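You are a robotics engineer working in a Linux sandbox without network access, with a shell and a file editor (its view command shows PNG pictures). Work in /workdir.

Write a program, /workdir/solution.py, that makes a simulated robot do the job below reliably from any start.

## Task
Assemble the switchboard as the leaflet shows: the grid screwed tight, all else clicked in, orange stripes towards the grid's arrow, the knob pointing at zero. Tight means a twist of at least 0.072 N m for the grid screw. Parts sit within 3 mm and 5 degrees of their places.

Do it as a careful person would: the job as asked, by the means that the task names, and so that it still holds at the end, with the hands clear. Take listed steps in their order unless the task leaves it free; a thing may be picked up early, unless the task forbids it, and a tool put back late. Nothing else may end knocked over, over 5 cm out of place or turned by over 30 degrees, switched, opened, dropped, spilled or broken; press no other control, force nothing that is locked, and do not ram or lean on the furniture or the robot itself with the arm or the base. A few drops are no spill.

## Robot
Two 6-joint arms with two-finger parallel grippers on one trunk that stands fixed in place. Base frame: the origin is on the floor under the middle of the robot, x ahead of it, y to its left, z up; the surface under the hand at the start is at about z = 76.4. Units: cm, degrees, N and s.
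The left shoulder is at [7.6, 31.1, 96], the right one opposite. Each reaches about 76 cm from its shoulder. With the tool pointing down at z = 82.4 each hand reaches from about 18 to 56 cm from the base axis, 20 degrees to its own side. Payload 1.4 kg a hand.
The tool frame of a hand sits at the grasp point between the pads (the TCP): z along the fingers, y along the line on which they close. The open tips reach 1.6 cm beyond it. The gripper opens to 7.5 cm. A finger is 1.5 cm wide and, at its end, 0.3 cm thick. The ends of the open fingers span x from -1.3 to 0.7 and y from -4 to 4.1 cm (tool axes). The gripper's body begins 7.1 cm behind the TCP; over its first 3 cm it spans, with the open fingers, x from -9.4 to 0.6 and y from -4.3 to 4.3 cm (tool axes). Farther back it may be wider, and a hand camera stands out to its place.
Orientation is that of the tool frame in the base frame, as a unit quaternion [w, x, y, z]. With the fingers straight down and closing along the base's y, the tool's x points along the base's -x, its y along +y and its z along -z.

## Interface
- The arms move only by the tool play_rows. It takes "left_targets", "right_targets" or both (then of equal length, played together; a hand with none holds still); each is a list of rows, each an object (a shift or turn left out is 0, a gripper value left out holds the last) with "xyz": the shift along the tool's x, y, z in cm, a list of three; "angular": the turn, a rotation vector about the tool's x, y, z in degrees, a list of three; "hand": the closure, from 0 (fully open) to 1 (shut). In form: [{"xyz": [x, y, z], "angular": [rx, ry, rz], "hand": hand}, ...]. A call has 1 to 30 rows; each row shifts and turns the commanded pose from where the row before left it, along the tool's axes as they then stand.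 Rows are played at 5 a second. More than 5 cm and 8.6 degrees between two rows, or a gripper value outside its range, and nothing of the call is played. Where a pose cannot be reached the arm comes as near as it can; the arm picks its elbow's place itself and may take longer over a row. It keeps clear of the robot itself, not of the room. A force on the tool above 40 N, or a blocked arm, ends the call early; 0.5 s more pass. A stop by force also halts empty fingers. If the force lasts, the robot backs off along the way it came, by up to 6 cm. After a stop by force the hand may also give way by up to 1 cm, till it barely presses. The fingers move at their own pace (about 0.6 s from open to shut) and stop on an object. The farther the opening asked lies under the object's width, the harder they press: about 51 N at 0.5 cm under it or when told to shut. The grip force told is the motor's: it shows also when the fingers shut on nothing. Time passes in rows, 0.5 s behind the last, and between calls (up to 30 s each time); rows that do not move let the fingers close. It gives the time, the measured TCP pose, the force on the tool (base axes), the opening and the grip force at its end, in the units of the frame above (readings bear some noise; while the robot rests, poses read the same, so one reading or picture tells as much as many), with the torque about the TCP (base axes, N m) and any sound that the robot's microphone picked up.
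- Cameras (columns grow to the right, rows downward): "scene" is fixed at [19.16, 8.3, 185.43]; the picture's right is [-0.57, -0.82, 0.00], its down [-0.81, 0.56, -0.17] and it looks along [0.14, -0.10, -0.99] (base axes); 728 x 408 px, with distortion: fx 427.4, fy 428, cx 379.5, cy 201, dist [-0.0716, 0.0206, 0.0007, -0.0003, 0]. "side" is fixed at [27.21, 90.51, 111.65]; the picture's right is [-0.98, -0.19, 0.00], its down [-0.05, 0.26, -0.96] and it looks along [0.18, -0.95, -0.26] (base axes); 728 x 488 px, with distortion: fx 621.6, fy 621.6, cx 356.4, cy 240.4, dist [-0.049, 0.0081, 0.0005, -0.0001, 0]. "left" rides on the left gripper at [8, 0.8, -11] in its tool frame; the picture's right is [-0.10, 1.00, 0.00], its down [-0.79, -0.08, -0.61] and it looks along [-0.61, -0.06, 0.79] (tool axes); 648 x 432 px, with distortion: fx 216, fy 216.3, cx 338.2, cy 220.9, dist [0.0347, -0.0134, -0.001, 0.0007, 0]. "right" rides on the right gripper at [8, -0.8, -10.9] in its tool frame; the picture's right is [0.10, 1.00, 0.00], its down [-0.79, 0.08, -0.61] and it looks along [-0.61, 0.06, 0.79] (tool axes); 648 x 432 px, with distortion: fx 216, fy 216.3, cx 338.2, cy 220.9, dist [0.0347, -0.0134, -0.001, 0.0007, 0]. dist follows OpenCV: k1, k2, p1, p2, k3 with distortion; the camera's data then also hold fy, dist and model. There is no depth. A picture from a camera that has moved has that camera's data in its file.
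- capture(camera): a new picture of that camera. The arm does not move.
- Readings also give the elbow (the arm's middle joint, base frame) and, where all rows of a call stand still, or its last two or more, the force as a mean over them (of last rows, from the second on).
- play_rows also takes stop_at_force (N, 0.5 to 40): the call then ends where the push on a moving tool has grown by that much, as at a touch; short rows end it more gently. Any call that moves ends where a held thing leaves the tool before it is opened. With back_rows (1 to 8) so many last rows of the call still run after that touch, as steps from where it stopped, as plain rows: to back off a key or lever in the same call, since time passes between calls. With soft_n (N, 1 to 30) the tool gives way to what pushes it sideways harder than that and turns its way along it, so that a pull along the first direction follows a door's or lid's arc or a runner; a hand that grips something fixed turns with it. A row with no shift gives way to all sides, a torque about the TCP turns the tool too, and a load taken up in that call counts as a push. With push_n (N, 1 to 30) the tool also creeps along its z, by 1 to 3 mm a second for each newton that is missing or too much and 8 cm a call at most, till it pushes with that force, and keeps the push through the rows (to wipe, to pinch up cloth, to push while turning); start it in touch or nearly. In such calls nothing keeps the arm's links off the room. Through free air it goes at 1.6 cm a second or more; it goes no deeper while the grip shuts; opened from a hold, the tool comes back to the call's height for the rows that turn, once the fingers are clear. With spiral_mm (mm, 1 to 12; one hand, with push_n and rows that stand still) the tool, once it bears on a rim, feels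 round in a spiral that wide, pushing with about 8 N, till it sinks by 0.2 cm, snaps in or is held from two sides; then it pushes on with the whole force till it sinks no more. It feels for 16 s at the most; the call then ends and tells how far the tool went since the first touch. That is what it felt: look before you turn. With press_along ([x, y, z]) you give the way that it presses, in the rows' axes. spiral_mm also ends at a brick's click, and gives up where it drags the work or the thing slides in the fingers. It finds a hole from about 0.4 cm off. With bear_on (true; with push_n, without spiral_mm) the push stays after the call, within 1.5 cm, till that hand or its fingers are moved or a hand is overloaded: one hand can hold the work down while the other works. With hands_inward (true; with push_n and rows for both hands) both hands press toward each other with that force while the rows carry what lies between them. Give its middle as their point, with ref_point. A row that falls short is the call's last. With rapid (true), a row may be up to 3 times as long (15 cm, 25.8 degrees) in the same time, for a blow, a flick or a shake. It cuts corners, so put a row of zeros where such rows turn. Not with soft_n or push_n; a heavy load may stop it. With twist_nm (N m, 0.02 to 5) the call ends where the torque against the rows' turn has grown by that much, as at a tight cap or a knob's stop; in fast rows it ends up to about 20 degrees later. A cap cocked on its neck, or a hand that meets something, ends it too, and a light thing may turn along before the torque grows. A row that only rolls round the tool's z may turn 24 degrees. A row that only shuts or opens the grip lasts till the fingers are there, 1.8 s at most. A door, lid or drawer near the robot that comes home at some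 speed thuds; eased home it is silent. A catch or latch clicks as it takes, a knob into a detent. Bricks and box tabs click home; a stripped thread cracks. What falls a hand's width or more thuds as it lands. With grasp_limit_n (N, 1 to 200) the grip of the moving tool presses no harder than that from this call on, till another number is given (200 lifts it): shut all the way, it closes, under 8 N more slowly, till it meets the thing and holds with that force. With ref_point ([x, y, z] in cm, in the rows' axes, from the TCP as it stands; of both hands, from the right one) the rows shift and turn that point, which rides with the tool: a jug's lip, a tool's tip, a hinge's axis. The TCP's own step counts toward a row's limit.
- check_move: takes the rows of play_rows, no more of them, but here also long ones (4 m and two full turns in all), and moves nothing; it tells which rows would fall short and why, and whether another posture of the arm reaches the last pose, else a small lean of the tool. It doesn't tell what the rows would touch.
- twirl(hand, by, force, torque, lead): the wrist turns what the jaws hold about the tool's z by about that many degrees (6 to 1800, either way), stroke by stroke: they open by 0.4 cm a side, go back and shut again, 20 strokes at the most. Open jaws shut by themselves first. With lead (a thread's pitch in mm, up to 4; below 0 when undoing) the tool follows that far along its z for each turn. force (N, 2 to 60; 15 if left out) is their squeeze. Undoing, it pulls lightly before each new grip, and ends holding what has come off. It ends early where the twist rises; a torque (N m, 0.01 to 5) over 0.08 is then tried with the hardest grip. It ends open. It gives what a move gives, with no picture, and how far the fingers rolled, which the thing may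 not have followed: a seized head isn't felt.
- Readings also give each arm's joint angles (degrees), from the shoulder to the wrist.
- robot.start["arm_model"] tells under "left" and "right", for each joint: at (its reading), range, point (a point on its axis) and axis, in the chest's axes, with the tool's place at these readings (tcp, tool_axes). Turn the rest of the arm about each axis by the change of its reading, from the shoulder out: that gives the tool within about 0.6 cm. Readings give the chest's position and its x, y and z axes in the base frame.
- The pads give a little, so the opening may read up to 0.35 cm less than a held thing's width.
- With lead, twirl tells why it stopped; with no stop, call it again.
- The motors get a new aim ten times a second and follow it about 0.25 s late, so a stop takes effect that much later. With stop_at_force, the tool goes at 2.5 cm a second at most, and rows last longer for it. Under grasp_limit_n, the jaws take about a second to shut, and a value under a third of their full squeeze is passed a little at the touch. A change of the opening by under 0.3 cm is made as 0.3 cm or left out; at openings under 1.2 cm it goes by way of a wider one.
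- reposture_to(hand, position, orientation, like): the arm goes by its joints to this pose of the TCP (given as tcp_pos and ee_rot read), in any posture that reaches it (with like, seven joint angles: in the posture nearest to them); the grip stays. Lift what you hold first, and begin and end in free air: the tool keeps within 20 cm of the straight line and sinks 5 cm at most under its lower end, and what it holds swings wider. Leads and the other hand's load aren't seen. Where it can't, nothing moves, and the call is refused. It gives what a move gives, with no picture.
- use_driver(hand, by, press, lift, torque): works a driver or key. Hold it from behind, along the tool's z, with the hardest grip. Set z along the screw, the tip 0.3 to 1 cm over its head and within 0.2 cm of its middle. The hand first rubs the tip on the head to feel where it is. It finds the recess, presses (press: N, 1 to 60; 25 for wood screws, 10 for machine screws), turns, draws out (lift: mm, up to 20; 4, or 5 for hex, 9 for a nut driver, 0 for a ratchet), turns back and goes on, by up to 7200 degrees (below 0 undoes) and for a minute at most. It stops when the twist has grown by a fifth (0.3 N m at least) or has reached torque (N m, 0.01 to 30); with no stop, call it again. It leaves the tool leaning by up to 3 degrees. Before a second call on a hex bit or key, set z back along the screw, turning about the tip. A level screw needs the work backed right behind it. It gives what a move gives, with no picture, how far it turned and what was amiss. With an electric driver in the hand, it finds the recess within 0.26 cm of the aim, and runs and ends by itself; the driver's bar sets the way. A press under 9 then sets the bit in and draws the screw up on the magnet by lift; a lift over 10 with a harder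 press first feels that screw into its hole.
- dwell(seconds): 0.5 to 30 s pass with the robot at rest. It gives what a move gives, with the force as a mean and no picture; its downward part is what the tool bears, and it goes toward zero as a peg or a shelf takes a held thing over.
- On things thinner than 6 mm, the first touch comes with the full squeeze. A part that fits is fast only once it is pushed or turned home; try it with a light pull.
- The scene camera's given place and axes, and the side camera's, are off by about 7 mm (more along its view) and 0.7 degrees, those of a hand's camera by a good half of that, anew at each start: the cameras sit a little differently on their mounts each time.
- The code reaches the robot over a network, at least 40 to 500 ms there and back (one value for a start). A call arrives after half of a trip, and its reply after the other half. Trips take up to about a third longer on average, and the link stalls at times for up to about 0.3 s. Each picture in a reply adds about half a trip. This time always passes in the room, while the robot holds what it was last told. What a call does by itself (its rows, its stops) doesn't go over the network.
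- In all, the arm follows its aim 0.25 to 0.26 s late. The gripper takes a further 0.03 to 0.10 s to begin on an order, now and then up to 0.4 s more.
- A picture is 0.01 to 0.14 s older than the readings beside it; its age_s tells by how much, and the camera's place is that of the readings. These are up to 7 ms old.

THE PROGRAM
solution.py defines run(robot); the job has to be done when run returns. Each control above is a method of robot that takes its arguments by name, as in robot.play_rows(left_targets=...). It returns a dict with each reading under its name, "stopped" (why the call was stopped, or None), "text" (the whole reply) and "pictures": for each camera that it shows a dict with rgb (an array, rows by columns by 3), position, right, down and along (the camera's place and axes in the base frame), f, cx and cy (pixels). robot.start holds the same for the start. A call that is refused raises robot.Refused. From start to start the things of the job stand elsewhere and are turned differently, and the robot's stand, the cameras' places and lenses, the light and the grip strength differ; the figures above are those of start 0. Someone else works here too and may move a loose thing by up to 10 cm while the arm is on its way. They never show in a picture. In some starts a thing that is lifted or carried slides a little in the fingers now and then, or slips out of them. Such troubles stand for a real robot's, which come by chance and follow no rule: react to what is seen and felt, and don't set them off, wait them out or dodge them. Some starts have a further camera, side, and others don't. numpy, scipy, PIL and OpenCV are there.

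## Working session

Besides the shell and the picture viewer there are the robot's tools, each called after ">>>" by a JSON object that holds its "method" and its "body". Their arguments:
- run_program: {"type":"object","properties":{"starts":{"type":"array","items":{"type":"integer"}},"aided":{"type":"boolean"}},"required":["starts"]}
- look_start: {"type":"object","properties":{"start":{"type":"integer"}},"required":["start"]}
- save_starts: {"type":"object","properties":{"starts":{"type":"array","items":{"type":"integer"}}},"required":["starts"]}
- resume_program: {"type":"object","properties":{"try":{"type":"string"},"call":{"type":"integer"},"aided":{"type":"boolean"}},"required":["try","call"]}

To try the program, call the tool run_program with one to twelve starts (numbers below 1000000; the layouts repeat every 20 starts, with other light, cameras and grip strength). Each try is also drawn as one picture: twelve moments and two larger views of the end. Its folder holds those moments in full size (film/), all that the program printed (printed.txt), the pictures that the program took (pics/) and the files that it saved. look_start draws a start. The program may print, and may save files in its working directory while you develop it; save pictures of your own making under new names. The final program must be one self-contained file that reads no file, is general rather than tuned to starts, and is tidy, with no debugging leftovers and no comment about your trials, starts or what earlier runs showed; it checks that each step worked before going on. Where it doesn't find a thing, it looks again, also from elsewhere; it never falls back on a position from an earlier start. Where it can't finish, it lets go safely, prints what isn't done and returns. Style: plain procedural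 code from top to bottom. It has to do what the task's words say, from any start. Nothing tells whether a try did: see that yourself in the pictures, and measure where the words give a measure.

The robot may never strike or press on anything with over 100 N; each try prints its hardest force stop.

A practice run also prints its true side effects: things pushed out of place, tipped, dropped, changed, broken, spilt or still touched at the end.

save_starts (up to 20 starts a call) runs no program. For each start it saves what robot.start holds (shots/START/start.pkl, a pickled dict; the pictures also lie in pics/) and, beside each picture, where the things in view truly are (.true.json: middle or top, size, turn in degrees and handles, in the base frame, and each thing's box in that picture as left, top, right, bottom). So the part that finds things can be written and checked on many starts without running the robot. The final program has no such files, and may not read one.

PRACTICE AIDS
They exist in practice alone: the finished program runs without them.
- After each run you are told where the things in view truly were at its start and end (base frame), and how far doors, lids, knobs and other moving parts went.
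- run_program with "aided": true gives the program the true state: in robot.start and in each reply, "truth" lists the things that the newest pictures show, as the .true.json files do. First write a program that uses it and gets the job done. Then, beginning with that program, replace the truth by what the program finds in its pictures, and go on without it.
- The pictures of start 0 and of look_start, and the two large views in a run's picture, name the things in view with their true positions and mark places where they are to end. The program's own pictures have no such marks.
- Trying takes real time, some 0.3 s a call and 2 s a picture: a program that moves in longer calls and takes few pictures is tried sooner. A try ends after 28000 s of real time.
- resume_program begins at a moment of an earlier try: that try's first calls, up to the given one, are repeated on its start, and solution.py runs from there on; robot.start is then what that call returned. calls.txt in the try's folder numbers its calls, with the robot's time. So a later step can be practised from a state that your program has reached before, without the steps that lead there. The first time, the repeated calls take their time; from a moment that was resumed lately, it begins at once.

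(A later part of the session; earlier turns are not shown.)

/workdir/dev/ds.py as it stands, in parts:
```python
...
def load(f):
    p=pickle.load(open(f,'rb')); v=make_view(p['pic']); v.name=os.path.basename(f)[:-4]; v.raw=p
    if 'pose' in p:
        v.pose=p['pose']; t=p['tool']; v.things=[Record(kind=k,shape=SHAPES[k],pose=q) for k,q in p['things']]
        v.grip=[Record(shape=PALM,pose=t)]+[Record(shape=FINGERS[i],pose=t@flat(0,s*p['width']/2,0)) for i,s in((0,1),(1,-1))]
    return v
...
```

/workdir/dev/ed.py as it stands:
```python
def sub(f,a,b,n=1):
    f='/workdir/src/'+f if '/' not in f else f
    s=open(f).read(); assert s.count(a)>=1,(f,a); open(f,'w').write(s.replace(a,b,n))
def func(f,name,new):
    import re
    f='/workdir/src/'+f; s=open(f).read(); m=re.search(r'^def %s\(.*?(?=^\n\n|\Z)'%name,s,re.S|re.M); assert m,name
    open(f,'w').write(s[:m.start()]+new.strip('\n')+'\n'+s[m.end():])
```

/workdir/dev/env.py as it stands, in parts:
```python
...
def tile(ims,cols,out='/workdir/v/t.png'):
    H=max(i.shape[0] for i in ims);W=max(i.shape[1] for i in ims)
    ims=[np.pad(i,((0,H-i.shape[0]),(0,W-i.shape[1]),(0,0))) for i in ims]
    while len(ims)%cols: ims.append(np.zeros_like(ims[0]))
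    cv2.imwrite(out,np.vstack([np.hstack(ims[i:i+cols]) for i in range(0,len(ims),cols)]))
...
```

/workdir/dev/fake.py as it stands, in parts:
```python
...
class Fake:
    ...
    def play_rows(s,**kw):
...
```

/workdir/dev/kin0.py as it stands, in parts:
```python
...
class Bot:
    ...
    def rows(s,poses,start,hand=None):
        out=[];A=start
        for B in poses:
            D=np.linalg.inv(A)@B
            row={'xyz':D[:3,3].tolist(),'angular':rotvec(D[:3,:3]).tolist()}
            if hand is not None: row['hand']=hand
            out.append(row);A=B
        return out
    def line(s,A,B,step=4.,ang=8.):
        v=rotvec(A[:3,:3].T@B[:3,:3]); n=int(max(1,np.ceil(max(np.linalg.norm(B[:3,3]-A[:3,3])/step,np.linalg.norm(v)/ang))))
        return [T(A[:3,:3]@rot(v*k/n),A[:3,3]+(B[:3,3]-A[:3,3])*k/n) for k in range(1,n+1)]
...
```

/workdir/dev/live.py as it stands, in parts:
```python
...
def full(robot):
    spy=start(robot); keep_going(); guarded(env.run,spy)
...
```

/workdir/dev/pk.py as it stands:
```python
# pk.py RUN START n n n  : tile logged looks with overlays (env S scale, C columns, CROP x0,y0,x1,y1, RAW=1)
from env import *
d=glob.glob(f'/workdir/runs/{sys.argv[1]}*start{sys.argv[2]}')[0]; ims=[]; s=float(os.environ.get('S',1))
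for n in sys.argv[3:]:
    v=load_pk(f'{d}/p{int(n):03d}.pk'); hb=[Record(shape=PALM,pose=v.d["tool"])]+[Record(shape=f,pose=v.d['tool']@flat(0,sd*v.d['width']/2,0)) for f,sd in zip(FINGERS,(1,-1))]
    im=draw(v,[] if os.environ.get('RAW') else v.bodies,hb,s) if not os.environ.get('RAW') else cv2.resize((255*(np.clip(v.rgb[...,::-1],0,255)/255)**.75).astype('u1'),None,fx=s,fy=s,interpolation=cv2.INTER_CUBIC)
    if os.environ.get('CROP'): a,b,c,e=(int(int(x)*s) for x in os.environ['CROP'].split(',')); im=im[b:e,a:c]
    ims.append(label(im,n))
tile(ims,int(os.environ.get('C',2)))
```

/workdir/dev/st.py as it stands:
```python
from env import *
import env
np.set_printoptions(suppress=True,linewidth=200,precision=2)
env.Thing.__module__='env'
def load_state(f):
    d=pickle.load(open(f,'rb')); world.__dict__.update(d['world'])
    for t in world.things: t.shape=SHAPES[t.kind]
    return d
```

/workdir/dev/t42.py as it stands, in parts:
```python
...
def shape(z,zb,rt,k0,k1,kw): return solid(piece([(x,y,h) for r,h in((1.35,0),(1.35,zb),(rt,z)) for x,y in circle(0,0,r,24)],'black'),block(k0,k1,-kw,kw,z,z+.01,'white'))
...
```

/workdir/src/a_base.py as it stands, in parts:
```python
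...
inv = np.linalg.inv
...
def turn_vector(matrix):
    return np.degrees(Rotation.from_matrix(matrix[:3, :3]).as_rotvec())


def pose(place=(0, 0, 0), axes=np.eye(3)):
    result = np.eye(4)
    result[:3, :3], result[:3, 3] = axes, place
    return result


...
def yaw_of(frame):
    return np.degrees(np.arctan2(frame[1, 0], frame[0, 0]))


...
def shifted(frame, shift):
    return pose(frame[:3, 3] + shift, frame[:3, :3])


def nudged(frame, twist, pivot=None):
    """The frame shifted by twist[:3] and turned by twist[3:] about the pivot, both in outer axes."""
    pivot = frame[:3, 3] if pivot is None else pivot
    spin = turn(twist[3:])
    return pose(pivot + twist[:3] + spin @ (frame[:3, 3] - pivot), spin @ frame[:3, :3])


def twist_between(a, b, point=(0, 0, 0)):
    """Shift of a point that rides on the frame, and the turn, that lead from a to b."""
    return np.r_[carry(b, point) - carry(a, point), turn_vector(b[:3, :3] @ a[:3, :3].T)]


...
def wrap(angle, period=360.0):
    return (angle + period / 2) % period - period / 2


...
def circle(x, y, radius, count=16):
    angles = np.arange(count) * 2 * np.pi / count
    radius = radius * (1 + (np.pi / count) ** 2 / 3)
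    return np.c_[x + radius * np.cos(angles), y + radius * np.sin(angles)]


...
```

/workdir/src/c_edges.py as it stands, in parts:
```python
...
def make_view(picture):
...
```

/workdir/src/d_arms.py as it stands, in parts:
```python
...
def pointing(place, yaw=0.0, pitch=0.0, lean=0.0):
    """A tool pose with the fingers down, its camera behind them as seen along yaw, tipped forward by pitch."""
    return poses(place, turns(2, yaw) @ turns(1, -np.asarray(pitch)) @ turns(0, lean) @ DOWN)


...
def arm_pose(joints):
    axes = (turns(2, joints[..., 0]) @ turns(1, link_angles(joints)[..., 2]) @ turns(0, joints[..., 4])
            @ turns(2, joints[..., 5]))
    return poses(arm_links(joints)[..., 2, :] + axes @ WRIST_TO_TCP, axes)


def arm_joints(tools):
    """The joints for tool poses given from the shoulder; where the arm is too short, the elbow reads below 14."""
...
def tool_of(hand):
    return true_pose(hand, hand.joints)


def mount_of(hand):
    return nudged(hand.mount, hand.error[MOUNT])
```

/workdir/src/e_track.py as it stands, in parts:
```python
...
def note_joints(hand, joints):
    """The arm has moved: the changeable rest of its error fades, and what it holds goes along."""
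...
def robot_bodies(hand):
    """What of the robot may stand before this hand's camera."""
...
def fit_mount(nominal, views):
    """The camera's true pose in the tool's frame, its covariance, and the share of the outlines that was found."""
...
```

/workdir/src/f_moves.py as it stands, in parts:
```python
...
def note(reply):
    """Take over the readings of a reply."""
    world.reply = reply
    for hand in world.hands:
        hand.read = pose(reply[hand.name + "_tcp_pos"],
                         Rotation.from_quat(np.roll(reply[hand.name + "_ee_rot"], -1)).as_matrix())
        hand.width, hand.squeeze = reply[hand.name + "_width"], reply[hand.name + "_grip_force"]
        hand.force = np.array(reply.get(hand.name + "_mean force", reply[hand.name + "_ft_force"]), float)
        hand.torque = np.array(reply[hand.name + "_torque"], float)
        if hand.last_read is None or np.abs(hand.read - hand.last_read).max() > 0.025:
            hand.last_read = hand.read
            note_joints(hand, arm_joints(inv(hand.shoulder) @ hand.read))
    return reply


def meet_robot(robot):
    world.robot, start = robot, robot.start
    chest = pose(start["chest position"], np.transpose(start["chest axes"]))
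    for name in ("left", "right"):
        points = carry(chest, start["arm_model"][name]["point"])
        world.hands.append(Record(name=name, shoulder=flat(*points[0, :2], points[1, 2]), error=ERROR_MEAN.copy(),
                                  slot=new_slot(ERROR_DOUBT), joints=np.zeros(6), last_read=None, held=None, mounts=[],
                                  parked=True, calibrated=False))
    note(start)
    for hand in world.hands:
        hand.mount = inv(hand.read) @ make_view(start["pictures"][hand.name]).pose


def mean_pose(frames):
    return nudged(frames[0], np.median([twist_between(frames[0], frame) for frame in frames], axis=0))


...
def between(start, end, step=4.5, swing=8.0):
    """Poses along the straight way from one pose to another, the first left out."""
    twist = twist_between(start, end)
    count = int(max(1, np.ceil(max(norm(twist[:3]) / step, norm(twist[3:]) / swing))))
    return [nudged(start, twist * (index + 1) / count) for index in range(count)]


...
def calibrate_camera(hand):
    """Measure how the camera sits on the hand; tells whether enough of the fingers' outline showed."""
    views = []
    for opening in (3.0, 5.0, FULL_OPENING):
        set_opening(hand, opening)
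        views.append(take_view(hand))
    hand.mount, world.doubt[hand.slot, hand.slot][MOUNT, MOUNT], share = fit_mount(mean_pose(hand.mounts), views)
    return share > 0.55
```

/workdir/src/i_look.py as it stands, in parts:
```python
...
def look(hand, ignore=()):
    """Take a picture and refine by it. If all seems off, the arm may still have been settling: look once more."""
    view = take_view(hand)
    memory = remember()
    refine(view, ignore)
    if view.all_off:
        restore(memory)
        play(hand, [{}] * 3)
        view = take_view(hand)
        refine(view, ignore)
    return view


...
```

```bash
cd /workdir/dev; S=0.8 C=2 python pk.py 036 19 32 33 35 71; cp ../v/t.png ../v/a.png; S=1.2 C=2 CROP=130,20,560,260 python pk.py 036 15 216 218; python -c "
import cv2,numpy as np
a=cv2.imread('/workdir/v/a.png');b=cv2.imread('/workdir/v/t.png');W=max(a.shape[1],b.shape[1])
cv2.imwrite('/workdir/v/t.png',np.vstack([np.pad(x,((0,0),(0,W-x.shape[1]),(0,0))) for x in (a,b)]))"; grep -E "c(3[0-9]|[4-7][0-9]) " ../runs/036_start19/log.txt | sed -E 's/ +/ /g; s/\[ /[/g' | grep -v -E "\. p[0-9]+ [lr] *$" | cut -c1-250 | head -24
```

```text
 55 c36 ready True board[38.0, 8.0, 77.2] yaw 2 tilt 0 box[32.6, 7.9, 79.1] yaw 2 tilt 0 [0.01 0.7 0.62 0.35 -0.22 -0.54] [-0.11 0.06 0.08 0.12 -1.14 0. ] [-0.16 0.79 0.61 0.55 -1.72 -2.68] [0.13 -0.08 0.21 -0.23 -0.92 -0.06]
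 55 c36 == state ready
 55 c36 seek grid plate driver knob rocker rocker rocker rocker indicator fuse socket regulator
 76 c47 seek -> True
 76 c47 grid[45.2, 32.7, 78.9] yaw 2 tilt 1 TRUE d[0.2 0.01 -0.04] yaw 2 tilt 0
 76 c47 plate[47.4, -17.2, 78.6] yaw 2 tilt 1 TRUE d[-0.17 -0.1 0.1 ] yaw 2 tilt 0
 76 c47 driver[45.5, 8.2, 78.8] yaw -0 tilt 0 
 76 c47 knob[25.9, -6.3, 78.2] yaw 137 tilt 5 TRUE d[-0.11 0.04 -0.04] yaw 134 tilt 0
 76 c47 rocker[30.3, 34.2, 79.4] yaw 2 tilt 12 TRUE d[0.09 0.25 -0.33] yaw 2 tilt 0
 76 c47 rocker[30.3, 28.8, 79.5] yaw -174 tilt 13 TRUE d[0.24 -0.12 -0.43] yaw 2 tilt 0
 76 c47 rocker[30.0, 40.2, 79.0] yaw 2 tilt 4 TRUE d[0.19 0.11 0.01] yaw 2 tilt 0
 76 c47 rocker[30.4, 22.7, 78.9] yaw -178 tilt 2 TRUE d[0.26 0.21 0.12] yaw 2 tilt 0
 76 c47 indicator[18.7, -22.4, 78.0] yaw -98 tilt 176 TRUE d[-0.26 0.17 -0.05] yaw -98 tilt 180
 76 c47 fuse[34.3, -18.3, 78.5] yaw 131 tilt 88 TRUE d[-0.17 0.07 0.02] yaw 130 tilt 90
 76 c47 socket[30.3, -28.2, 78.7] yaw 75 tilt 2 TRUE d[-0.24 0.12 0.01] yaw 74 tilt 0
 76 c47 regulator[34.0, -10.2, 79.2] yaw 115 tilt 1 TRUE d[-0.11 -0.02 -0.02] yaw 114 tilt 0
 76 c47 seek screw screw
 111 c51 seek -> True
 111 c51 screw[55.9, 3.9, 77.2] yaw -175 tilt 178 TRUE d[-0.16 -0.17 0.01] yaw 164 tilt 180
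 111 c51 screw[57.3, -1.6, 76.7] yaw -164 tilt 78 TRUE d[-0.25 -0.18 0.02] yaw 41 tilt 78
 111 c51 == state 51grid
 111 c51 FIT grid
 125 c54 afresh rocker [0.15 -0.06 -0.01 -0.04 0.77 -2.6 ] 51/0.45
 125 c54 . p25 l roc:30/0.3 MISSED rocker 
```

View /workdir/v/t.png

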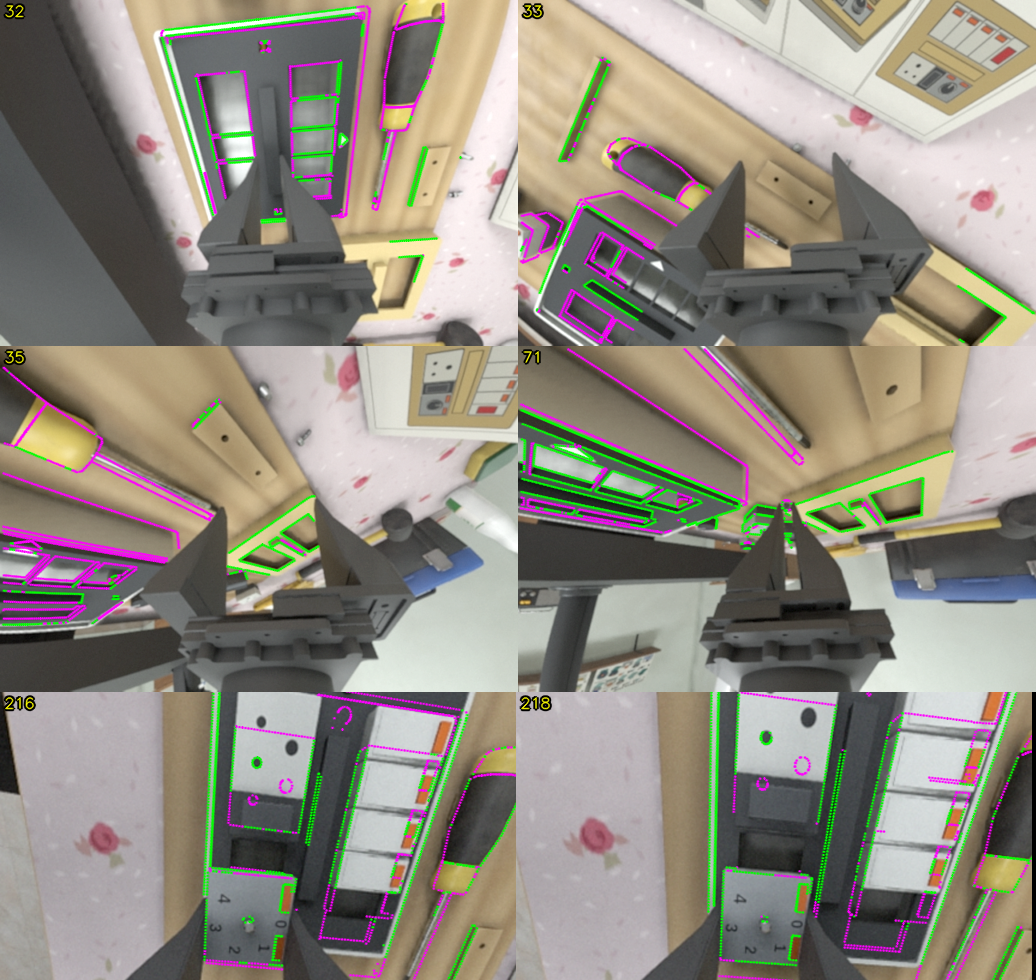

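```bash
cd /workdir; L=20 W=140 ./sec 036 19 grid 1 | tail -n +5; cd dev; cat > t56.py <<'E'
# box error (relative to the other things at rest) over the pictures of a run
from st import *
d=f'/workdir/runs/{sys.argv[1]}_start{sys.argv[2]}'; last=None
for n in range(int(sys.argv[3]),int(sys.argv[4])):
    try: p=pickle.load(open(f'{d}/p{n:03d}.pk','rb'))
    except FileNotFoundError: continue
    B=[b for b in p['truth'] if b['name']=='surface box']
    if not B: continue
    e=p['things'][1][1]; t=np.r_[B[0]['centre'][:2],wrap(B[0]['yaw']+90)]; r=np.r_[t,e[:2,3]-t[:2],e[2,3]-77.3,wrap(yaw_of(e)-t[2])]
    if last is None or np.abs(r-last)[[0,1,3,4,5]].max()>.2: print(n,r,' '.join(f'{k[:3]}:{c}/{s:.1f}' for k,h,c,s in p['shares'] if k in('box','grid'))); last=r
E
python t56.py 036 19 24 40; python t56.py 036 15 150 220
```

```text
c56 inspect True grid[45.2, 32.8, 78.9] yaw 2 tilt 0 TRUE d[0.1 -0. -0.02] yaw 2 tilt 0
c56 plan left HOME cost 0.8 tilt 12 hold 12 w1.3 open 2.9 pad [0.15 1.35] away [0. 0. 3.5]
c60 . p28 l roc:86/0.0 MISSED rocker 
c66 take True w 1.29 g 58.3 slip [-0.05 -0.01 0.08 0.05 -0.67 -0.19] TRUE d[0.18 -0.08 -0.06] yaw 2 tilt 0
c73 line_up True off [0.04 0.02 0.81 -0.05 0.13 -0.11] TRUE d[-0.04 -0.02 0.05] yaw 1 tilt 0
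c75 press 4 False F [-1. -0. 3.] h 0.50
c76 said: the left tool went since the first touch: [-0.1, 0.24, -0.36]
c76 press 8 spiral_mm False F [-1. -0. 8.] h 0.12
c79 afresh box [0.26 0.22 0.03 0.03 -0.04 -0.89] 645/0.53
c79 put_home True off [-0.03 -0.1 0.02 -0.01 -0.28 -0.52] TRUE d[0.53 0.1 0.04] yaw 1 tilt 4
c79 FIT grid -> True cpu 61
24 [33.2   7.7   2.   -0.65  0.17  0.04 -0.04] box:139/0.9 gri:0/0.0
32 [32.8   7.9   1.   -0.01  0.2   0.09  0.03] box:231/0.6 gri:414/0.5
150 [ 49.5  -11.5    0.    -0.08   0.51   0.07   0.73] box:223/1.0 gri:346/0.8
153 [ 49.6  -10.9    1.    -0.2   -0.06   0.07  -0.17] box:0/0.0 gri:0/0.0
155 [ 49.6  -10.9    1.     0.13   0.64   0.08  -1.29] box:61/0.6 gri:1/0.0
161 [ 49.6  -10.9    1.    -0.08   0.47   0.08   0.15] box:185/1.0 gri:162/0.8
163 [ 49.3  -10.5    1.     0.2    0.07   0.07   0.09] box:0/0.0 gri:0/0.0
165 [ 49.3  -10.5    1.    -0.06   0.4    0.07   0.42] box:126/0.9 gri:75/0.6
211 [49.8  -9.3   0.   -0.5  -0.76  0.06  1.42] box:0/0.0 gri:0/0.0
216 [49.8  -9.3   0.   -0.09 -1.32  0.07  0.55] box:209/0.6 gri:101/0.6
```

```bash
cd /workdir
cat src/d_arms.py | sed -n '1,110p' | grep -v '^$' | cut -c1-150 | head -100
cat > solution.py <<'E'
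import sys; sys.path.insert(0,'/workdir/dev')
from live import *
def run(robot):
    meet_robot(robot); H=world.hands; log=[]
    cmd={h.name:h.read.copy() for h in H}
    def to(qs,n=None):
        kw={}
        goals={h.name:h.shoulder@arm_pose(q) for h,q in zip(H,qs)}
        count=max(len(between(cmd[k],goals[k],4.5,8)) for k in goals)
        for h in H:
            tw=twist_between(cmd[h.name],goals[h.name]); last=cmd[h.name]; rows=[]
            for i in range(count):
                s=nudged(cmd[h.name],tw*(i+1)/count); st=inv(last)@s; rows.append(dict(xyz=st[:3,3].tolist(),angular=turn_vector(st).tolist())); last=s
            kw[h.name+'_targets']=rows; cmd[h.name]=goals[h.name]
        r=robot.play_rows(**kw); note(r)
        log.append((np.array(qs),np.array([arm_joints(inv(h.shoulder)@h.read) for h in H]),np.array([r[h.name+'_joint angles'] for h in H]),np.array([h.force for h in H]),r['time'],r['stopped']))
    rng=np.random.default_rng(1)
    for x,y,p in ((33,20,0),(44,16,20),(56,16,35)):
        q0=np.array([arm_joints(inv(h.shoulder)@pointing((x,y*s,92),-20*s,p)) for h,s in zip(H,(1,-1))])
        to(q0); d=0
        for s in [1]*10+[-1]*20+[1]*10:
            d+=.12*s; to(q0+d)
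        for _ in range(16): to(q0+rng.normal(size=q0.shape)*.5)
    pickle.dump(log,open('fr.pk','wb'))
E
```

```text
# ---------------------------------------------------------------- the arms' geometry
# Joints: swivel, shoulder, elbow, wrist pitch, wrist lean and roll, all in degrees.
SHOULDER_OUT, UPPER_ARM, FOREARM, ELBOW_KINK, WRIST = 2.0, 26.4, 25.24, 13.75, 7.39
WRIST_TO_TCP = np.array([4.4, 0.0, 16.64])
JOINT_LIMITS = np.array([[-148, -88, 2, -88, -88, -118], [173, 118, 175, 88, 88, 118]], float)
DOWN = np.diag([-1.0, 1.0, -1.0])
# What the motors cannot tell: joint offsets, the arm's footing, sag, a rest that changes as the arm moves,
# and how the camera sits on the hand.
ERROR_MEAN = np.r_[0, 0.7, 0.6, 0, 0, 0, 0, 0, 0.2, 0, -1.0, 0, 0.25, -0.1, 0.05, 0.7, -0.6, np.zeros(12)]
ERROR_DOUBT = np.r_[0.7, 0.5, 0.6, 2.2, 1.8, 3.0, 0.9, 0.6, 0.3, 0.25, 0.3, 0.4, 0.3, 0.3, 0.3, 0.3, 0.4,
                    0.06, 0.07, 0.04, 0.13, 0.13, 0.13, np.zeros(6)]
REST, MOUNT = slice(17, 23), slice(23, 29)
def turns(axis, angles):
    """Rotation matrices about one of the three axes."""
    angles = np.radians(angles)
    result = np.zeros(np.shape(angles) + (3, 3))
    a, b = (axis + 1) % 3, (axis + 2) % 3
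    result[..., axis, axis] = 1
    result[..., a, a] = result[..., b, b] = np.cos(angles)
    result[..., b, a], result[..., a, b] = np.sin(angles), -np.sin(angles)
    return result
def poses(places, axes):
    result = np.zeros(np.broadcast_shapes(np.shape(places)[:-1], np.shape(axes)[:-2]) + (4, 4))
    result[..., :3, :3], result[..., :3, 3], result[..., 3, 3] = axes, places, 1
    return result
def pointing(place, yaw=0.0, pitch=0.0, lean=0.0):
    """A tool pose with the fingers down, its camera behind them as seen along yaw, tipped forward by pitch."""
    return poses(place, turns(2, yaw) @ turns(1, -np.asarray(pitch)) @ turns(0, lean) @ DOWN)
def link_angles(joints):
    return np.cumsum(joints[..., 1:4], -1) - (0, ELBOW_KINK, 0)
def arm_links(joints):
    """The elbow and the two wrist joints, from the shoulder."""
    angles, lengths = np.radians(link_angles(joints)), (UPPER_ARM, FOREARM, WRIST)
    out, up = SHOULDER_OUT + np.cumsum(np.sin(angles) * lengths, -1), np.cumsum(np.cos(angles) * lengths, -1)
    swivel = np.radians(joints[..., :1])
    return np.stack([out * np.cos(swivel), out * np.sin(swivel), up], -1)
def arm_pose(joints):
    axes = (turns(2, joints[..., 0]) @ turns(1, link_angles(joints)[..., 2]) @ turns(0, joints[..., 4])
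            @ turns(2, joints[..., 5]))
    return poses(arm_links(joints)[..., 2, :] + axes @ WRIST_TO_TCP, axes)
def arm_joints(tools):
    """The joints for tool poses given from the shoulder; where the arm is too short, the elbow reads below 14."""
    wrist = tools[..., :3, 3] - tools[..., :3, :3] @ WRIST_TO_TCP
    swivel = np.degrees(np.arctan2(wrist[..., 1], wrist[..., 0]))
    axes = turns(2, -swivel) @ tools[..., :3, :3]
    slope = np.arctan2(axes[..., 0, 2], axes[..., 2, 2]) % (2 * np.pi)
    out = norm(wrist[..., :2], axis=-1) - SHOULDER_OUT - WRIST * np.sin(slope)
    up = wrist[..., 2] - WRIST * np.cos(slope)
    bend = np.arccos(np.clip((out ** 2 + up ** 2 - UPPER_ARM ** 2 - FOREARM ** 2) / (2 * UPPER_ARM * FOREARM), -1, 1))
    shoulder = np.degrees(np.arctan2(out, up) - np.arctan2(FOREARM * np.sin(bend), UPPER_ARM + FOREARM * np.cos(bend)))
    elbow = np.degrees(bend) + ELBOW_KINK
    return np.stack([swivel, shoulder, elbow, np.degrees(slope) - shoulder - elbow,
                     -np.degrees(np.arcsin(np.clip(axes[..., 1, 2], -1, 1))),
                     np.degrees(np.arctan2(axes[..., 1, 0], axes[..., 1, 1]))], -1)
def joint_room(joints):
    """Degrees left to the nearest joint limit, or to the stretched elbow."""
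    room = np.minimum(joints - JOINT_LIMITS[0], JOINT_LIMITS[1] - joints).min(-1)
    return np.minimum(room, (joints[..., 2] - ELBOW_KINK - 14) / 2)
def joint_errors(error, joints):
    upper, fore, wrist = np.moveaxis(np.sin(np.radians(link_angles(joints))), -1, 0)
    a, b, c, d, e = error[12:17]
    sag = [0 * upper, a * (upper - 0.7) + b * (fore - 0.9), c * (fore - 0.9), d * wrist,
           e * np.sin(np.radians(joints[..., 4])), 0 * upper]
    return error[:6] + np.stack(sag, -1)
def true_pose(hand, joints, error=None):
    """Where the tool truly is when the motors read these joints."""
    error = hand.error if error is None else error
    tool = nudged(hand.shoulder, error[6:12]) @ arm_pose(joints + joint_errors(error, joints))
    return poses(tool[..., :3, 3] + error[17:20], turn(error[20:23]) @ tool[..., :3, :3])
def joints_for(hand, tools):
    """What the motors have to read for the tool to be truly at these poses."""
    error, tools = hand.error, np.asarray(tools)
    tools = poses(tools[..., :3, 3] - error[17:20], turn(-error[20:23]) @ tools[..., :3, :3])
    wanted = arm_joints(inv(nudged(hand.shoulder, error[6:12])) @ tools)
    joints = wanted - joint_errors(error, wanted - joint_errors(error, wanted - error[:6]))
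    return np.where(wanted[..., 2:3] < ELBOW_KINK + 1, wanted, joints)
def tool_of(hand):
    return true_pose(hand, hand.joints)
def mount_of(hand):
    return nudged(hand.mount, hand.error[MOUNT])
```

>>> {"method": "run_program", "body": {"starts": [9], "aided": true}}

```text
start 9: the program ran to its end; ended at 151 s after 171 calls; force stops 0; side effects: none; picture: runs/037_start9/film.png
truly, at the start (base frame, cm): surface box middle [44.5, 2.0, 79.1], turned -90.0 degrees; module grid middle [58.0, 26.5, 78.8], turned -90.0 degrees; grid screw middle [67.3, -4.6, 77.2], turned -45.0 degrees; grid screw middle [63.5, -7.2, 78.1], turned -90.0 degrees; rocker switch module middle [43.0, 17.0, 79.0], turned -90.0 degrees; rocker switch module middle [43.0, 22.8, 79.0], turned -90.0 degrees; rocker switch module middle [43.0, 28.6, 79.0], turned -90.0 degrees; rocker switch module middle [43.0, 34.4, 79.0], turned -90.0 degrees; red indicator module middle [37.1, -23.6, 78.5], turned 84.0 degrees; black fuse module middle [31.2, -29.7, 78.2], turned -180.0 degrees; three-pin module middle [30.0, -20.2, 77.8], turned -80.0 degrees; fan regulator module middle [45.6, -24.6, 79.1], turned 81.0 degrees; regulator knob middle [39.8, -13.9, 78.1], turned -154.0 degrees; face plate middle [58.5, -23.5, 78.7], turned -90.0 degrees; switchboard kit board middle [50.0, 2.0, 77.2], turned -90.0 degrees; cross screwdriver middle [57.5, 1.9, 78.8], turned -90.0 degrees
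truly, at the end (base frame, cm): surface box middle [44.5, 2.0, 79.1], turned -90.0 degrees; module grid middle [58.0, 26.5, 78.8], turned -90.0 degrees; grid screw middle [67.3, -4.6, 77.2], turned -45.0 degrees; grid screw middle [63.5, -7.2, 78.1], turned -90.0 degrees; rocker switch module middle [43.0, 17.0, 79.0], turned -90.0 degrees; rocker switch module middle [43.0, 22.8, 79.0], turned -90.0 degrees; rocker switch module middle [43.0, 28.6, 79.0], turned -90.0 degrees; rocker switch module middle [43.0, 34.4, 79.0], turned -90.0 degrees; red indicator module middle [37.1, -23.6, 78.5], turned 84.0 degrees; black fuse module middle [31.2, -29.7, 78.2], turned -180.0 degrees; three-pin module middle [30.0, -20.2, 77.8], turned -80.0 degrees; fan regulator module middle [45.6, -24.6, 79.1], turned 81.0 degrees; regulator knob middle [39.8, -13.9, 78.1], turned -154.0 degrees; face plate middle [58.5, -23.5, 78.7], turned -90.0 degrees; cross screwdriver middle [57.5, 1.9, 78.8], turned -90.0 degrees; switchboard kit board middle [50.0, 2.0, 77.2], turned -90.0 degrees
```

```bash
cd /workdir/dev; cat > t57.py <<'E'
from st import *
L=pickle.load(open(glob.glob(f'/workdir/runs/{sys.argv[1]}*/fr.pk')[0],'rb')); C=np.array([l[0] for l in L]); M=np.array([l[1] for l in L])
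im=np.full((6*150,3*330,3),255,'u1')
for p in range(3):
    for j in range(6):
        for h,col in ((0,(200,0,0)),(1,(0,0,200))):
            c=C[57*p:57*p+41,h,j]; m=M[57*p:57*p+41,h,j]; pts=np.c_[165+330*p+(c-c[0])*120,75+150*j-(c-m)*70].astype(np.int32)
            cv2.polylines(im,[pts],False,col,1,cv2.LINE_AA)
        cv2.line(im,(330*p,75+150*j),(330*p+320,75+150*j),(180,180,180))
cv2.imwrite('/workdir/v/t.png',im); print([l[5] for l in L if l[5]][:3], L[5][2], M[5])
E
python t57.py 037
```

```text
[] [[ 19.8  14.9   0.  102.8  64.   89.6  -0.2]
 [ 20.7  14.7   0.  103.   64.1  90.5   0.9]] [[-19.81  14.82 102.92  63.94   0.4    0.24]
 [ 20.71  14.75 103.    64.11   0.58   0.91]]
```

View /workdir/v/t.png

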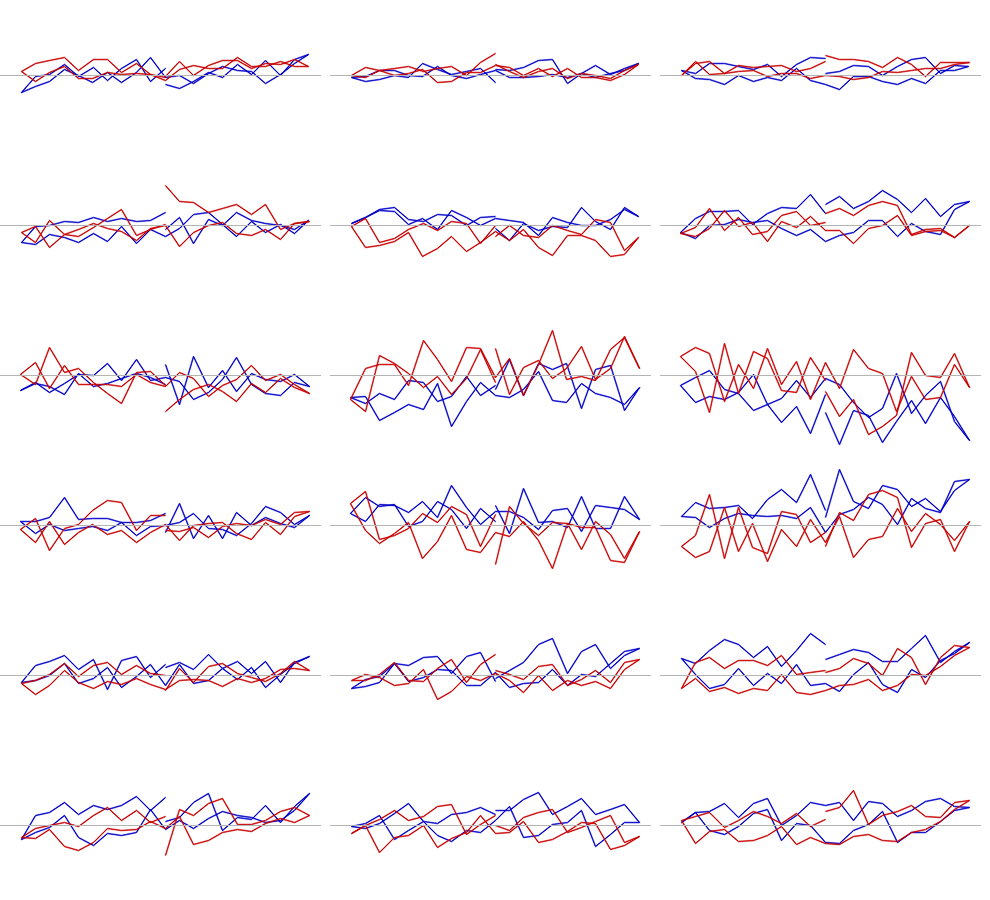

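```bash
cd /workdir/dev; cat > t57.py <<'E'
from st import *
L=pickle.load(open(glob.glob(f'/workdir/runs/{sys.argv[1]}*/fr.pk')[0],'rb')); C=np.array([l[0] for l in L]); M=np.array([l[1] for l in L]); J=np.array([l[2] for l in L])[...,[0,1,3,4,5,6]]
J[:,0,0]*=-1; J[:,0,4]=90-J[:,0,4]; J[:,1,4]-=90; J[:,0,5]*=-1
print('tcp vs joint reading',(M-J).mean(0),(M-J).std(0))
for p in range(3):
    s=slice(57*p+1,57*p+41)
    print(p,'step noise tcp',np.diff(C[s]-M[s],axis=0).std((0,1))/1.41,'joint',np.diff(C[s]-J[s],axis=0).std((0,1))/1.41)
im=np.full((6*130,3*330,3),255,'u1')
for p in range(3):
    for j in range(6):
        for h,col in ((0,(200,0,0)),(1,(0,0,200))):
            c=C[57*p:57*p+41,h,j]; m=J[57*p:57*p+41,h,j]; pts=np.c_[165+330*p+(c-c[0])*120,65+130*j-(c-m)*70].astype(np.int32)
            cv2.polylines(im,[pts],False,col,1,cv2.LINE_AA)
        cv2.line(im,(330*p,65+130*j),(330*p+320,65+130*j),(180,180,180))
cv2.imwrite('/workdir/v/t.png',im)
print(np.c_[C[114:130,1,:3],J[114:130,1,:3],M[114:130,1,:3]])
E
python t57.py 037
```

```text
tcp vs joint reading [[ 0.03 -0.05  0.11 -0.05  0.    0.02]
 [ 0.03 -0.    0.03 -0.03  0.01  0.03]] [[0.04 0.06 0.08 0.08 0.06 0.05]
 [0.04 0.06 0.08 0.08 0.06 0.05]]
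0 step noise tcp [0.09 0.11 0.15 0.13 0.12 0.12] joint [0.09 0.11 0.15 0.14 0.11 0.11]
1 step noise tcp [0.07 0.12 0.24 0.21 0.13 0.13] joint [0.06 0.11 0.22 0.19 0.12 0.13]
2 step noise tcp [0.07 0.12 0.27 0.24 0.13 0.12] joint [0.08 0.11 0.28 0.23 0.13 0.12]
[[15.1  34.13 77.95 14.8  34.   78.1  14.83 33.97 78.19]
 [15.22 34.25 78.07 15.   34.   78.7  15.   34.01 78.66]
 [15.34 34.37 78.19 15.1  34.3  78.3  15.12 34.24 78.54]
 [15.46 34.49 78.31 15.2  34.2  79.1  15.28 34.21 79.17]
 [15.58 34.61 78.43 15.5  34.3  79.1  15.48 34.28 79.17]
 [15.7  34.73 78.55 15.4  34.4  79.2  15.45 34.44 79.13]
 [15.82 34.85 78.67 15.6  35.   78.4  15.68 34.98 78.35]
 [15.94 34.97 78.79 15.9  35.   78.8  15.96 35.03 78.8 ]
 [16.06 35.09 78.91 15.8  35.1  79.   15.89 35.14 78.96]
 [16.18 35.21 79.03 16.   35.4  78.7  16.   35.38 78.72]
 [16.3  35.33 79.15 16.1  35.3  79.4  16.12 35.34 79.33]
 [16.18 35.21 79.03 16.   35.4  78.9  16.03 35.38 78.88]
 [16.06 35.09 78.91 16.   35.1  79.2  15.97 35.16 79.23]
 [15.94 34.97 78.79 15.8  35.   79.2  15.86 35.06 79.14]
 [15.82 34.85 78.67 15.7  35.   78.6  15.76 35.   78.7 ]
 [15.7  34.73 78.55 15.7  34.6  79.1  15.67 34.6  79.07]]
```

```bash
cd /workdir/dev; cat > t55.py <<'E'
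from st import *
d=f'/workdir/runs/{sys.argv[1]}_start{sys.argv[2]}'; A=[]
for f in sorted(glob.glob(d+'/p*.pk'))[:int(sys.argv[3])]:
    p=pickle.load(open(f,'rb')); b=pickle.loads(p['before']); h=b['world']['hands'][int(p['hand']=='right')]
    tw=twist_between(h.shoulder@arm_pose(h.joints),h.read); A.append(tw)
    if f[-6:-3] in sys.argv[4:]: print(f[-6:-3],tw,twist_between(h.read,h.last_read))
A=np.array(A); print(A.mean(0),A.std(0),np.abs(A).max(0), 'autocorr',(A[1:]*A[:-1]).mean(0)/A.var(0))
E
python t55.py 036 9 150 044 045 046 047; python t55.py 036 15 230 217 218 219 220 222 223 224 225
```

```text
044 [-0.04  0.16 -0.08 -0.08  0.1  -0.02] [0. 0. 0. 0. 0. 0.]
045 [ 0.03  0.19  0.03  0.1  -0.07 -0.03] [0. 0. 0. 0. 0. 0.]
046 [ 0.02  0.23  0.03  0.03  0.02 -0.06] [0. 0. 0. 0. 0. 0.]
047 [-0.    0.2   0.02  0.06  0.07  0.1 ] [0. 0. 0. 0. 0. 0.]
[ 0.04  0.02  0.02 -0.01 -0.03  0.01] [0.04 0.1  0.03 0.05 0.06 0.05] [0.21 0.26 0.15 0.2  0.26 0.15] autocorr [1.29 0.78 0.64 0.25 0.28 0.03]
217 [ 0.19  0.02  0.01 -0.03 -0.11  0.06] [0. 0. 0. 0. 0. 0.]
218 [ 0.18 -0.02  0.01  0.01 -0.06 -0.01] [0. 0. 0. 0. 0. 0.]
219 [ 0.14  0.02 -0.02  0.08  0.03  0.09] [0. 0. 0. 0. 0. 0.]
220 [ 0.21  0.    0.01  0.11 -0.11  0.03] [0. 0. 0. 0. 0. 0.]
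222 [ 0.15  0.04 -0.01  0.06 -0.05  0.03] [0. 0. 0. 0. 0. 0.]
223 [ 0.19  0.01 -0.   -0.05 -0.08  0.  ] [0. 0. 0. 0. 0. 0.]
224 [ 0.14  0.01  0.01  0.03 -0.05  0.07] [0. 0. 0. 0. 0. 0.]
225 [ 0.15  0.01  0.01  0.01 -0.02  0.07] [-0.01 -0.01 -0.01  0.    0.    0.  ]
[ 0.08 -0.01  0.02  0.03 -0.04  0.02] [0.08 0.05 0.05 0.06 0.06 0.06] [0.26 0.18 0.2  0.28 0.28 0.19] autocorr [1.74 0.39 0.82 0.46 0.65 0.24]
```

```bash
cd /workdir/dev; cat > t58.py <<'E'
from st import *
im=np.full((600,1000,3),255,'u1')
for k,s in enumerate((9,15,0)):
  d=f'/workdir/runs/036_start{s}'; R={'left':[],'right':[]}
  for n,f in enumerate(sorted(glob.glob(d+'/p*.pk'))[:250]):
    p=pickle.load(open(f,'rb')); b=pickle.loads(p['before']); h=b['world']['hands'][int(p['hand']=='right')]
    R[p['hand']].append((h.read,h.read@h.mounts[-1],n))
  for hn,r in R.items():
    if len(r)<20: continue
    rd=np.array([x[0] for x in r]); cam=np.array([x[1] for x in r]); N=np.array([x[2] for x in r])
    A=np.concatenate([cam[:,:3,:3],np.tile(np.eye(3),(len(r),1,1))],2).reshape(-1,6); y=(rd[:,:3,3]-cam[:,:3,3]).ravel()
    x=np.linalg.lstsq(A,y,rcond=None)[0]; res=(y-A@x).reshape(-1,3)
    M=mean_pose([inv(a)@b for a,b in zip(rd,cam)]); rot=np.array([twist_between(c@inv(M),a)[3:] for a,c in zip(rd,cam)])
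    print(s,hn,len(r),'mount',(-M[:3,:3]@x[:3]).round(3).tolist(),'median',M[:3,3],'bias',x[3:],'res',res.std(0),'rot',rot.mean(0),rot.std(0))
    for j in range(3):
        for n,v in zip(N,res[:,j]+x[3+j]): cv2.circle(im,(int(n*2+500*(hn=='right')),int(100+200*k-v*300)),2,((255,0,0),(0,160,0),(0,0,255))[j],-1)
cv2.imwrite('/workdir/v/t.png',im)
E
python t58.py
```

```text
9 left 133 mount [8.005, 0.787, -10.938] median [  8.03   0.76 -10.88] bias [ 0.04 -0.03  0.07] res [0.02 0.02 0.03] rot [-0.03 -0.03  0.01] [0.06 0.06 0.04]
9 right 117 mount [8.135, -0.795, -10.84] median [  8.2   -0.77 -10.76] bias [0.06 0.11 0.1 ] res [0.02 0.02 0.03] rot [-0.02 -0.02 -0.  ] [0.05 0.05 0.05]
15 left 40 mount [8.015, 0.786, -10.942] median [  8.03   0.79 -10.88] bias [-0.   -0.03  0.07] res [0.02 0.02 0.03] rot [ 0.03 -0.04  0.02] [0.05 0.05 0.05]
15 right 210 mount [8.012, -0.786, -10.937] median [  7.99  -0.72 -10.85] bias [ 0.12 -0.03  0.09] res [0.02 0.02 0.03] rot [ 0.04 -0.05  0.  ] [0.05 0.06 0.05]
0 left 147 mount [8.008, 0.787, -10.927] median [  8.03   0.78 -10.88] bias [ 0.02 -0.02  0.04] res [0.02 0.02 0.03] rot [ 0.04  0.03 -0.  ] [0.05 0.06 0.06]
0 right 63 mount [8.008, -0.778, -10.929] median [  8.04  -0.75 -10.86] bias [0.07 0.09 0.08] res [0.02 0.02 0.03] rot [0.03 0.02 0.01] [0.04 0.05 0.05]
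```

```bash
cd /workdir/dev; cat > e1.py <<'E'
from ed import *
func('f_moves','take_view','''def reckoned_mount(hand):
    """The camera's pose on the tool as the motors reckon it, and the constant shift that the tool's reading bears."""
    reads, cameras = np.swapaxes(hand.sightings, 0, 1)
    mount = mean_pose(inv(reads) @ cameras)
    slopes = np.dstack([reads[:, :3, :3], np.tile(np.eye(3), (len(reads), 1, 1))]).reshape(-1, 6)
    misses = (reads - cameras @ inv(mount))[:, :3, 3].ravel()
    shifts = np.linalg.solve(slopes.T @ slopes + np.diag(np.repeat((0, 0.15), 3)), slopes.T @ misses)
    return pose(-shifts[:3]) @ mount, shifts[3:]


def take_view(hand):
    """A picture from the hand's camera. Its place is steadier than the tool's reading, so the joints follow it."""
    view = make_view(world.robot.capture(camera=hand.name)["pictures"][hand.name])
    hand.sightings.append((hand.read, view.pose))
    mount, hand.bias = reckoned_mount(hand)
    note_joints(hand, arm_joints(inv(hand.shoulder) @ view.pose @ inv(mount)))
    view.hand, view.width, view.pose = hand, hand.width, tool_of(hand) @ mount_of(hand)
    view.robot = robot_bodies(hand)
    return view
''')
sub('f_moves','arm_joints(inv(hand.shoulder) @ hand.read))','arm_joints(inv(hand.shoulder) @ shifted(hand.read, -hand.bias)))')
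sub('f_moves','held=None, mounts=[],\n                                  parked=True, calibrated=False))','held=None,\n                                  sightings=[], bias=np.zeros(3), parked=True, calibrated=False))')
sub('f_moves','fit_mount(mean_pose(hand.mounts), views)','fit_mount(reckoned_mount(hand)[0], views)')
E
cat ed.py; python e1.py; grep -n "mounts" ../src/*.py; grep -n "def inv" -A4 ../src/a_base.py; cat t51.py | head -30; sed -n 1,128p ../src/c_edges.py | grep -n "def \|\"\"\""; ../fn edge_points edge_responses
```

```text
def sub(f,a,b,n=1):
    f='/workdir/src/'+f if '/' not in f else f
    s=open(f).read(); assert s.count(a)>=1,(f,a); open(f,'w').write(s.replace(a,b,n))
def func(f,name,new):
    import re
    f='/workdir/src/'+f; s=open(f).read(); m=re.search(r'^def %s\(.*?(?=^\n\n|\Z)'%name,s,re.S|re.M); assert m,name
    open(f,'w').write(s[:m.start()]+new.strip('\n')+'\n'+s[m.end():])
../src/f_moves.py:29:                                  slot=new_slot(ERROR_DOUBT), joints=np.zeros(6), last_read=None, held=None, mounts=[],
../src/f_moves.py:43:    hand.mounts.append(inv(hand.read) @ view.pose)
../src/f_moves.py:44:    note_joints(hand, arm_joints(inv(hand.shoulder) @ view.pose @ inv(mean_pose(hand.mounts))))
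../src/f_moves.py:116:    hand.mount, world.doubt[hand.slot, hand.slot][MOUNT, MOUNT], share = fit_mount(mean_pose(hand.mounts), views)
# t51.py RUN START n.. : replay refine from the state before each picture
from env import *
import env
np.set_printoptions(suppress=True,precision=2,linewidth=200)
def replay(f):
    v=load_pk(f); b=pickle.loads(v.d['before']); world.__dict__.update(b['world']); world.things=[]
    for t in b['things']: world.things.append(Thing(**t,shape=SHAPES[t['kind']]))
    for t in world.things:
        t.host=None if t.host is None else world.things[t.host]; t.holder=None if t.holder is None else [h for h in world.hands if h.name==t.holder][0]
    for h in world.hands: h.held=([t for t in world.things if t.holder is h]+[None])[0]
    v.hand=[h for h in world.hands if h.name==v.d['hand']][0]; v.width=v.hand.width; v.robot=robot_bodies(v.hand); v.pose=tool_of(v.hand)@mount_of(v.hand)
    return v
if __name__=='__main__':
  for n in sys.argv[3:]:
    v=replay(f'/workdir/runs/{sys.argv[1]}_start{sys.argv[2]}/p{int(n):03d}.pk'); e=v.hand.error.copy(); p=v.pose; t0=time.time()
    refine(v); print(n,' '.join(f'{t.kind[:3]}:{c}/{s:.1f}' for t,(c,s) in v.shares.items() if c>8),twist_between(p,v.pose),(v.hand.error-e)[:6],'%.1fs'%(time.time()-t0))
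8:def make_view(picture):
17:def pixels(view, local):
18:    """Where points, given in the camera's frame, show in the picture."""
29:def project(view, points):
33:def sight_lines(view, spots):
39:def in_picture(view, local, margin=3):
45:def sample(image, spots):
50:def stress_hue(change):
51:    """Colour changes with their hue part enlarged, since shadows leave that part alone."""
56:def edge_points(view, bodies, others, spacing):
57:    """Points along those edges of the bodies that should show, with the colour step expected across each."""
97:def place_marks(view, bodies, marks):
98:    """Edge points in the camera's frame and in the picture, and the picture's direction across their edges."""
106:def edge_responses(view, spots, across, step, reach):
107:    """How well each place within reach across each edge shows the expected step, and the peaks' exact places."""
120:def mark_slopes(view, local, across, pivot):
121:    """Pixels that each edge point moves across its edge for each cm and degree that its body moves."""
127:def middle_of(body):
def edge_points(view, bodies, others, spacing):
    """Points along those edges of the bodies that should show, with the colour step expected across each."""
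    eye, found = view.pose[:3, 3], []
    for index, body in enumerate(bodies):
        shape, to_camera = body.shape, inv(view.pose) @ body.pose
        facing = np.einsum("eij,ej->ei", shape.beside, carry(inv(body.pose), eye) - shape.edges[:, 0]) > 0
        crease = (shape.beside[:, 0] * shape.beside[:, 1]).sum(1) < 0.75
        edges = shape.edges[(facing[:, 0] != facing[:, 1]) | (facing.all(1) & crease)]
        ends = carry(to_camera, edges)
        shown = in_picture(view, ends).any(1) & (ends[..., 2] > 2).all(1)
        if not shown.any():
            continue
        edges, ends = edges[shown], ends[shown]
        length = norm(np.diff(pixels(view, ends), axis=1)[:, 0], axis=1) + 1e-6
        total = np.cumsum(length)
        step = min(spacing, max(1.5, total[-1] / 150))
        stops = np.arange(step / 2, total[-1], step)
        at = np.searchsorted(total, stops)
        way = edges[at, 1] - edges[at, 0]
        found.append(np.c_[np.full(len(at), index), edges[at, 1] - way * ((total[at] - stops) / length[at])[:, None],
                           unit(way)])
    found = np.vstack(found + [np.zeros((0, 7))])
    marks = Record(body=found[:, 0].astype(int), point=found[:, 1:4], way=found[:, 4:])
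    local, _, across = place_marks(view, bodies, marks)
    offsets = np.array([-2.2, -0.5, 0.5, 2.2])[:, None, None] * np.c_[across / view.focal, np.zeros(len(local))]
    rays = (local / local[:, 2:] + offsets).reshape(-1, 3) @ view.pose[:3, :3].T
    depth, which, paint, normal = cast(bodies + others, eye, rays)
    depth, which, paint = depth.reshape(4, -1), which.reshape(4, -1), paint.reshape(4, -1)
    colour = COLOURS[paint] + np.log(np.interp(normal[:, 2], (-1, 0, 1), (0.35, 0.62, 1))).reshape(4, -1, 1)
    steps = stress_hue(np.diff(colour, axis=0))
    steps[:, (paint[1:3] == PAINT["steel"]).all(0)] = 0
    size = norm(steps, axis=2)
    slack = 0.1 + local[:, 2] * 3 / view.focal[0]
    own = ((which[1:3] == marks.body) & (np.abs(depth[1:3] - local[:, 2]) < slack)).any(0)
    good = (own & (depth[1:3].min(0) > local[:, 2] - slack) & in_picture(view, local) & (size[1] > 0.22)
            & (np.maximum(size[0], size[2]) < 0.7 * size[1]) & (paint != PAINT["other"]).all(0))
    shiny = (paint[1:3] == PAINT["steel"]).any(0) & np.isin(paint[1:3], (PAINT["wood"], PAINT["cloth"])).any(0)
    steps[1, shiny] -= steps[1, shiny].mean(1, keepdims=True)
    return Record(body=marks.body[good], point=marks.point[good], way=marks.way[good], step=steps[1][good])

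def edge_responses(view, spots, across, step, reach):
    """How well each place within reach across each edge shows the expected step, and the peaks' exact places."""
    along = np.c_[across[:, 1], -across[:, 0]]
    line = spots[:, None] + np.arange(-reach - 2, reach + 3)[:, None] * across[:, None]
    profile = (sum(sample(view.rgb, line + k * along[:, None]) for k in (-1.2, 0, 1.2)) / 3 + 10) ** GAMMA
    change = profile[:, 2:] - profile[:, :-2]
    weight = stress_hue(unit(step))[:, None] / ((profile[:, 3:-1] + profile[:, 1:-3]) * GAMMA / 2)
    before, here, after = ((change[:, k:k + 2 * reach + 1] * weight).sum(2) for k in range(3))
    peak = (here >= before) & (here > after)
    exact = np.arange(-reach, reach + 1) + np.where(peak, (after - before) / (2 * (2 * here - before - after) + 1e-9), 0)
    strength = np.clip(here / (0.3 * np.minimum(norm(step, axis=1), 1.0)[:, None] + 0.04), 0, 1.5)
    return strength, peak, exact
Traceback (most recent call last):
  File "/workdir/dev/e1.py", line 2, in <module>
    func('f_moves','take_view','''def reckoned_mount(hand):
    ~~~~^^^^^^^^^^^^^^^^^^^^^^^^^^^^^^^^^^^^^^^^^^^^^^^^^^^
  File "/workdir/dev/ed.py", line 6, in func
    f='/workdir/src/'+f; s=open(f).read(); m=re.search(r'^def %s\(.*?(?=^\n\n|\Z)'%name,s,re.S|re.M); assert m,name
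                           ~~~~^^^
FileNotFoundError: [Errno 2] No such file or directory: '/workdir/src/f_moves'
```

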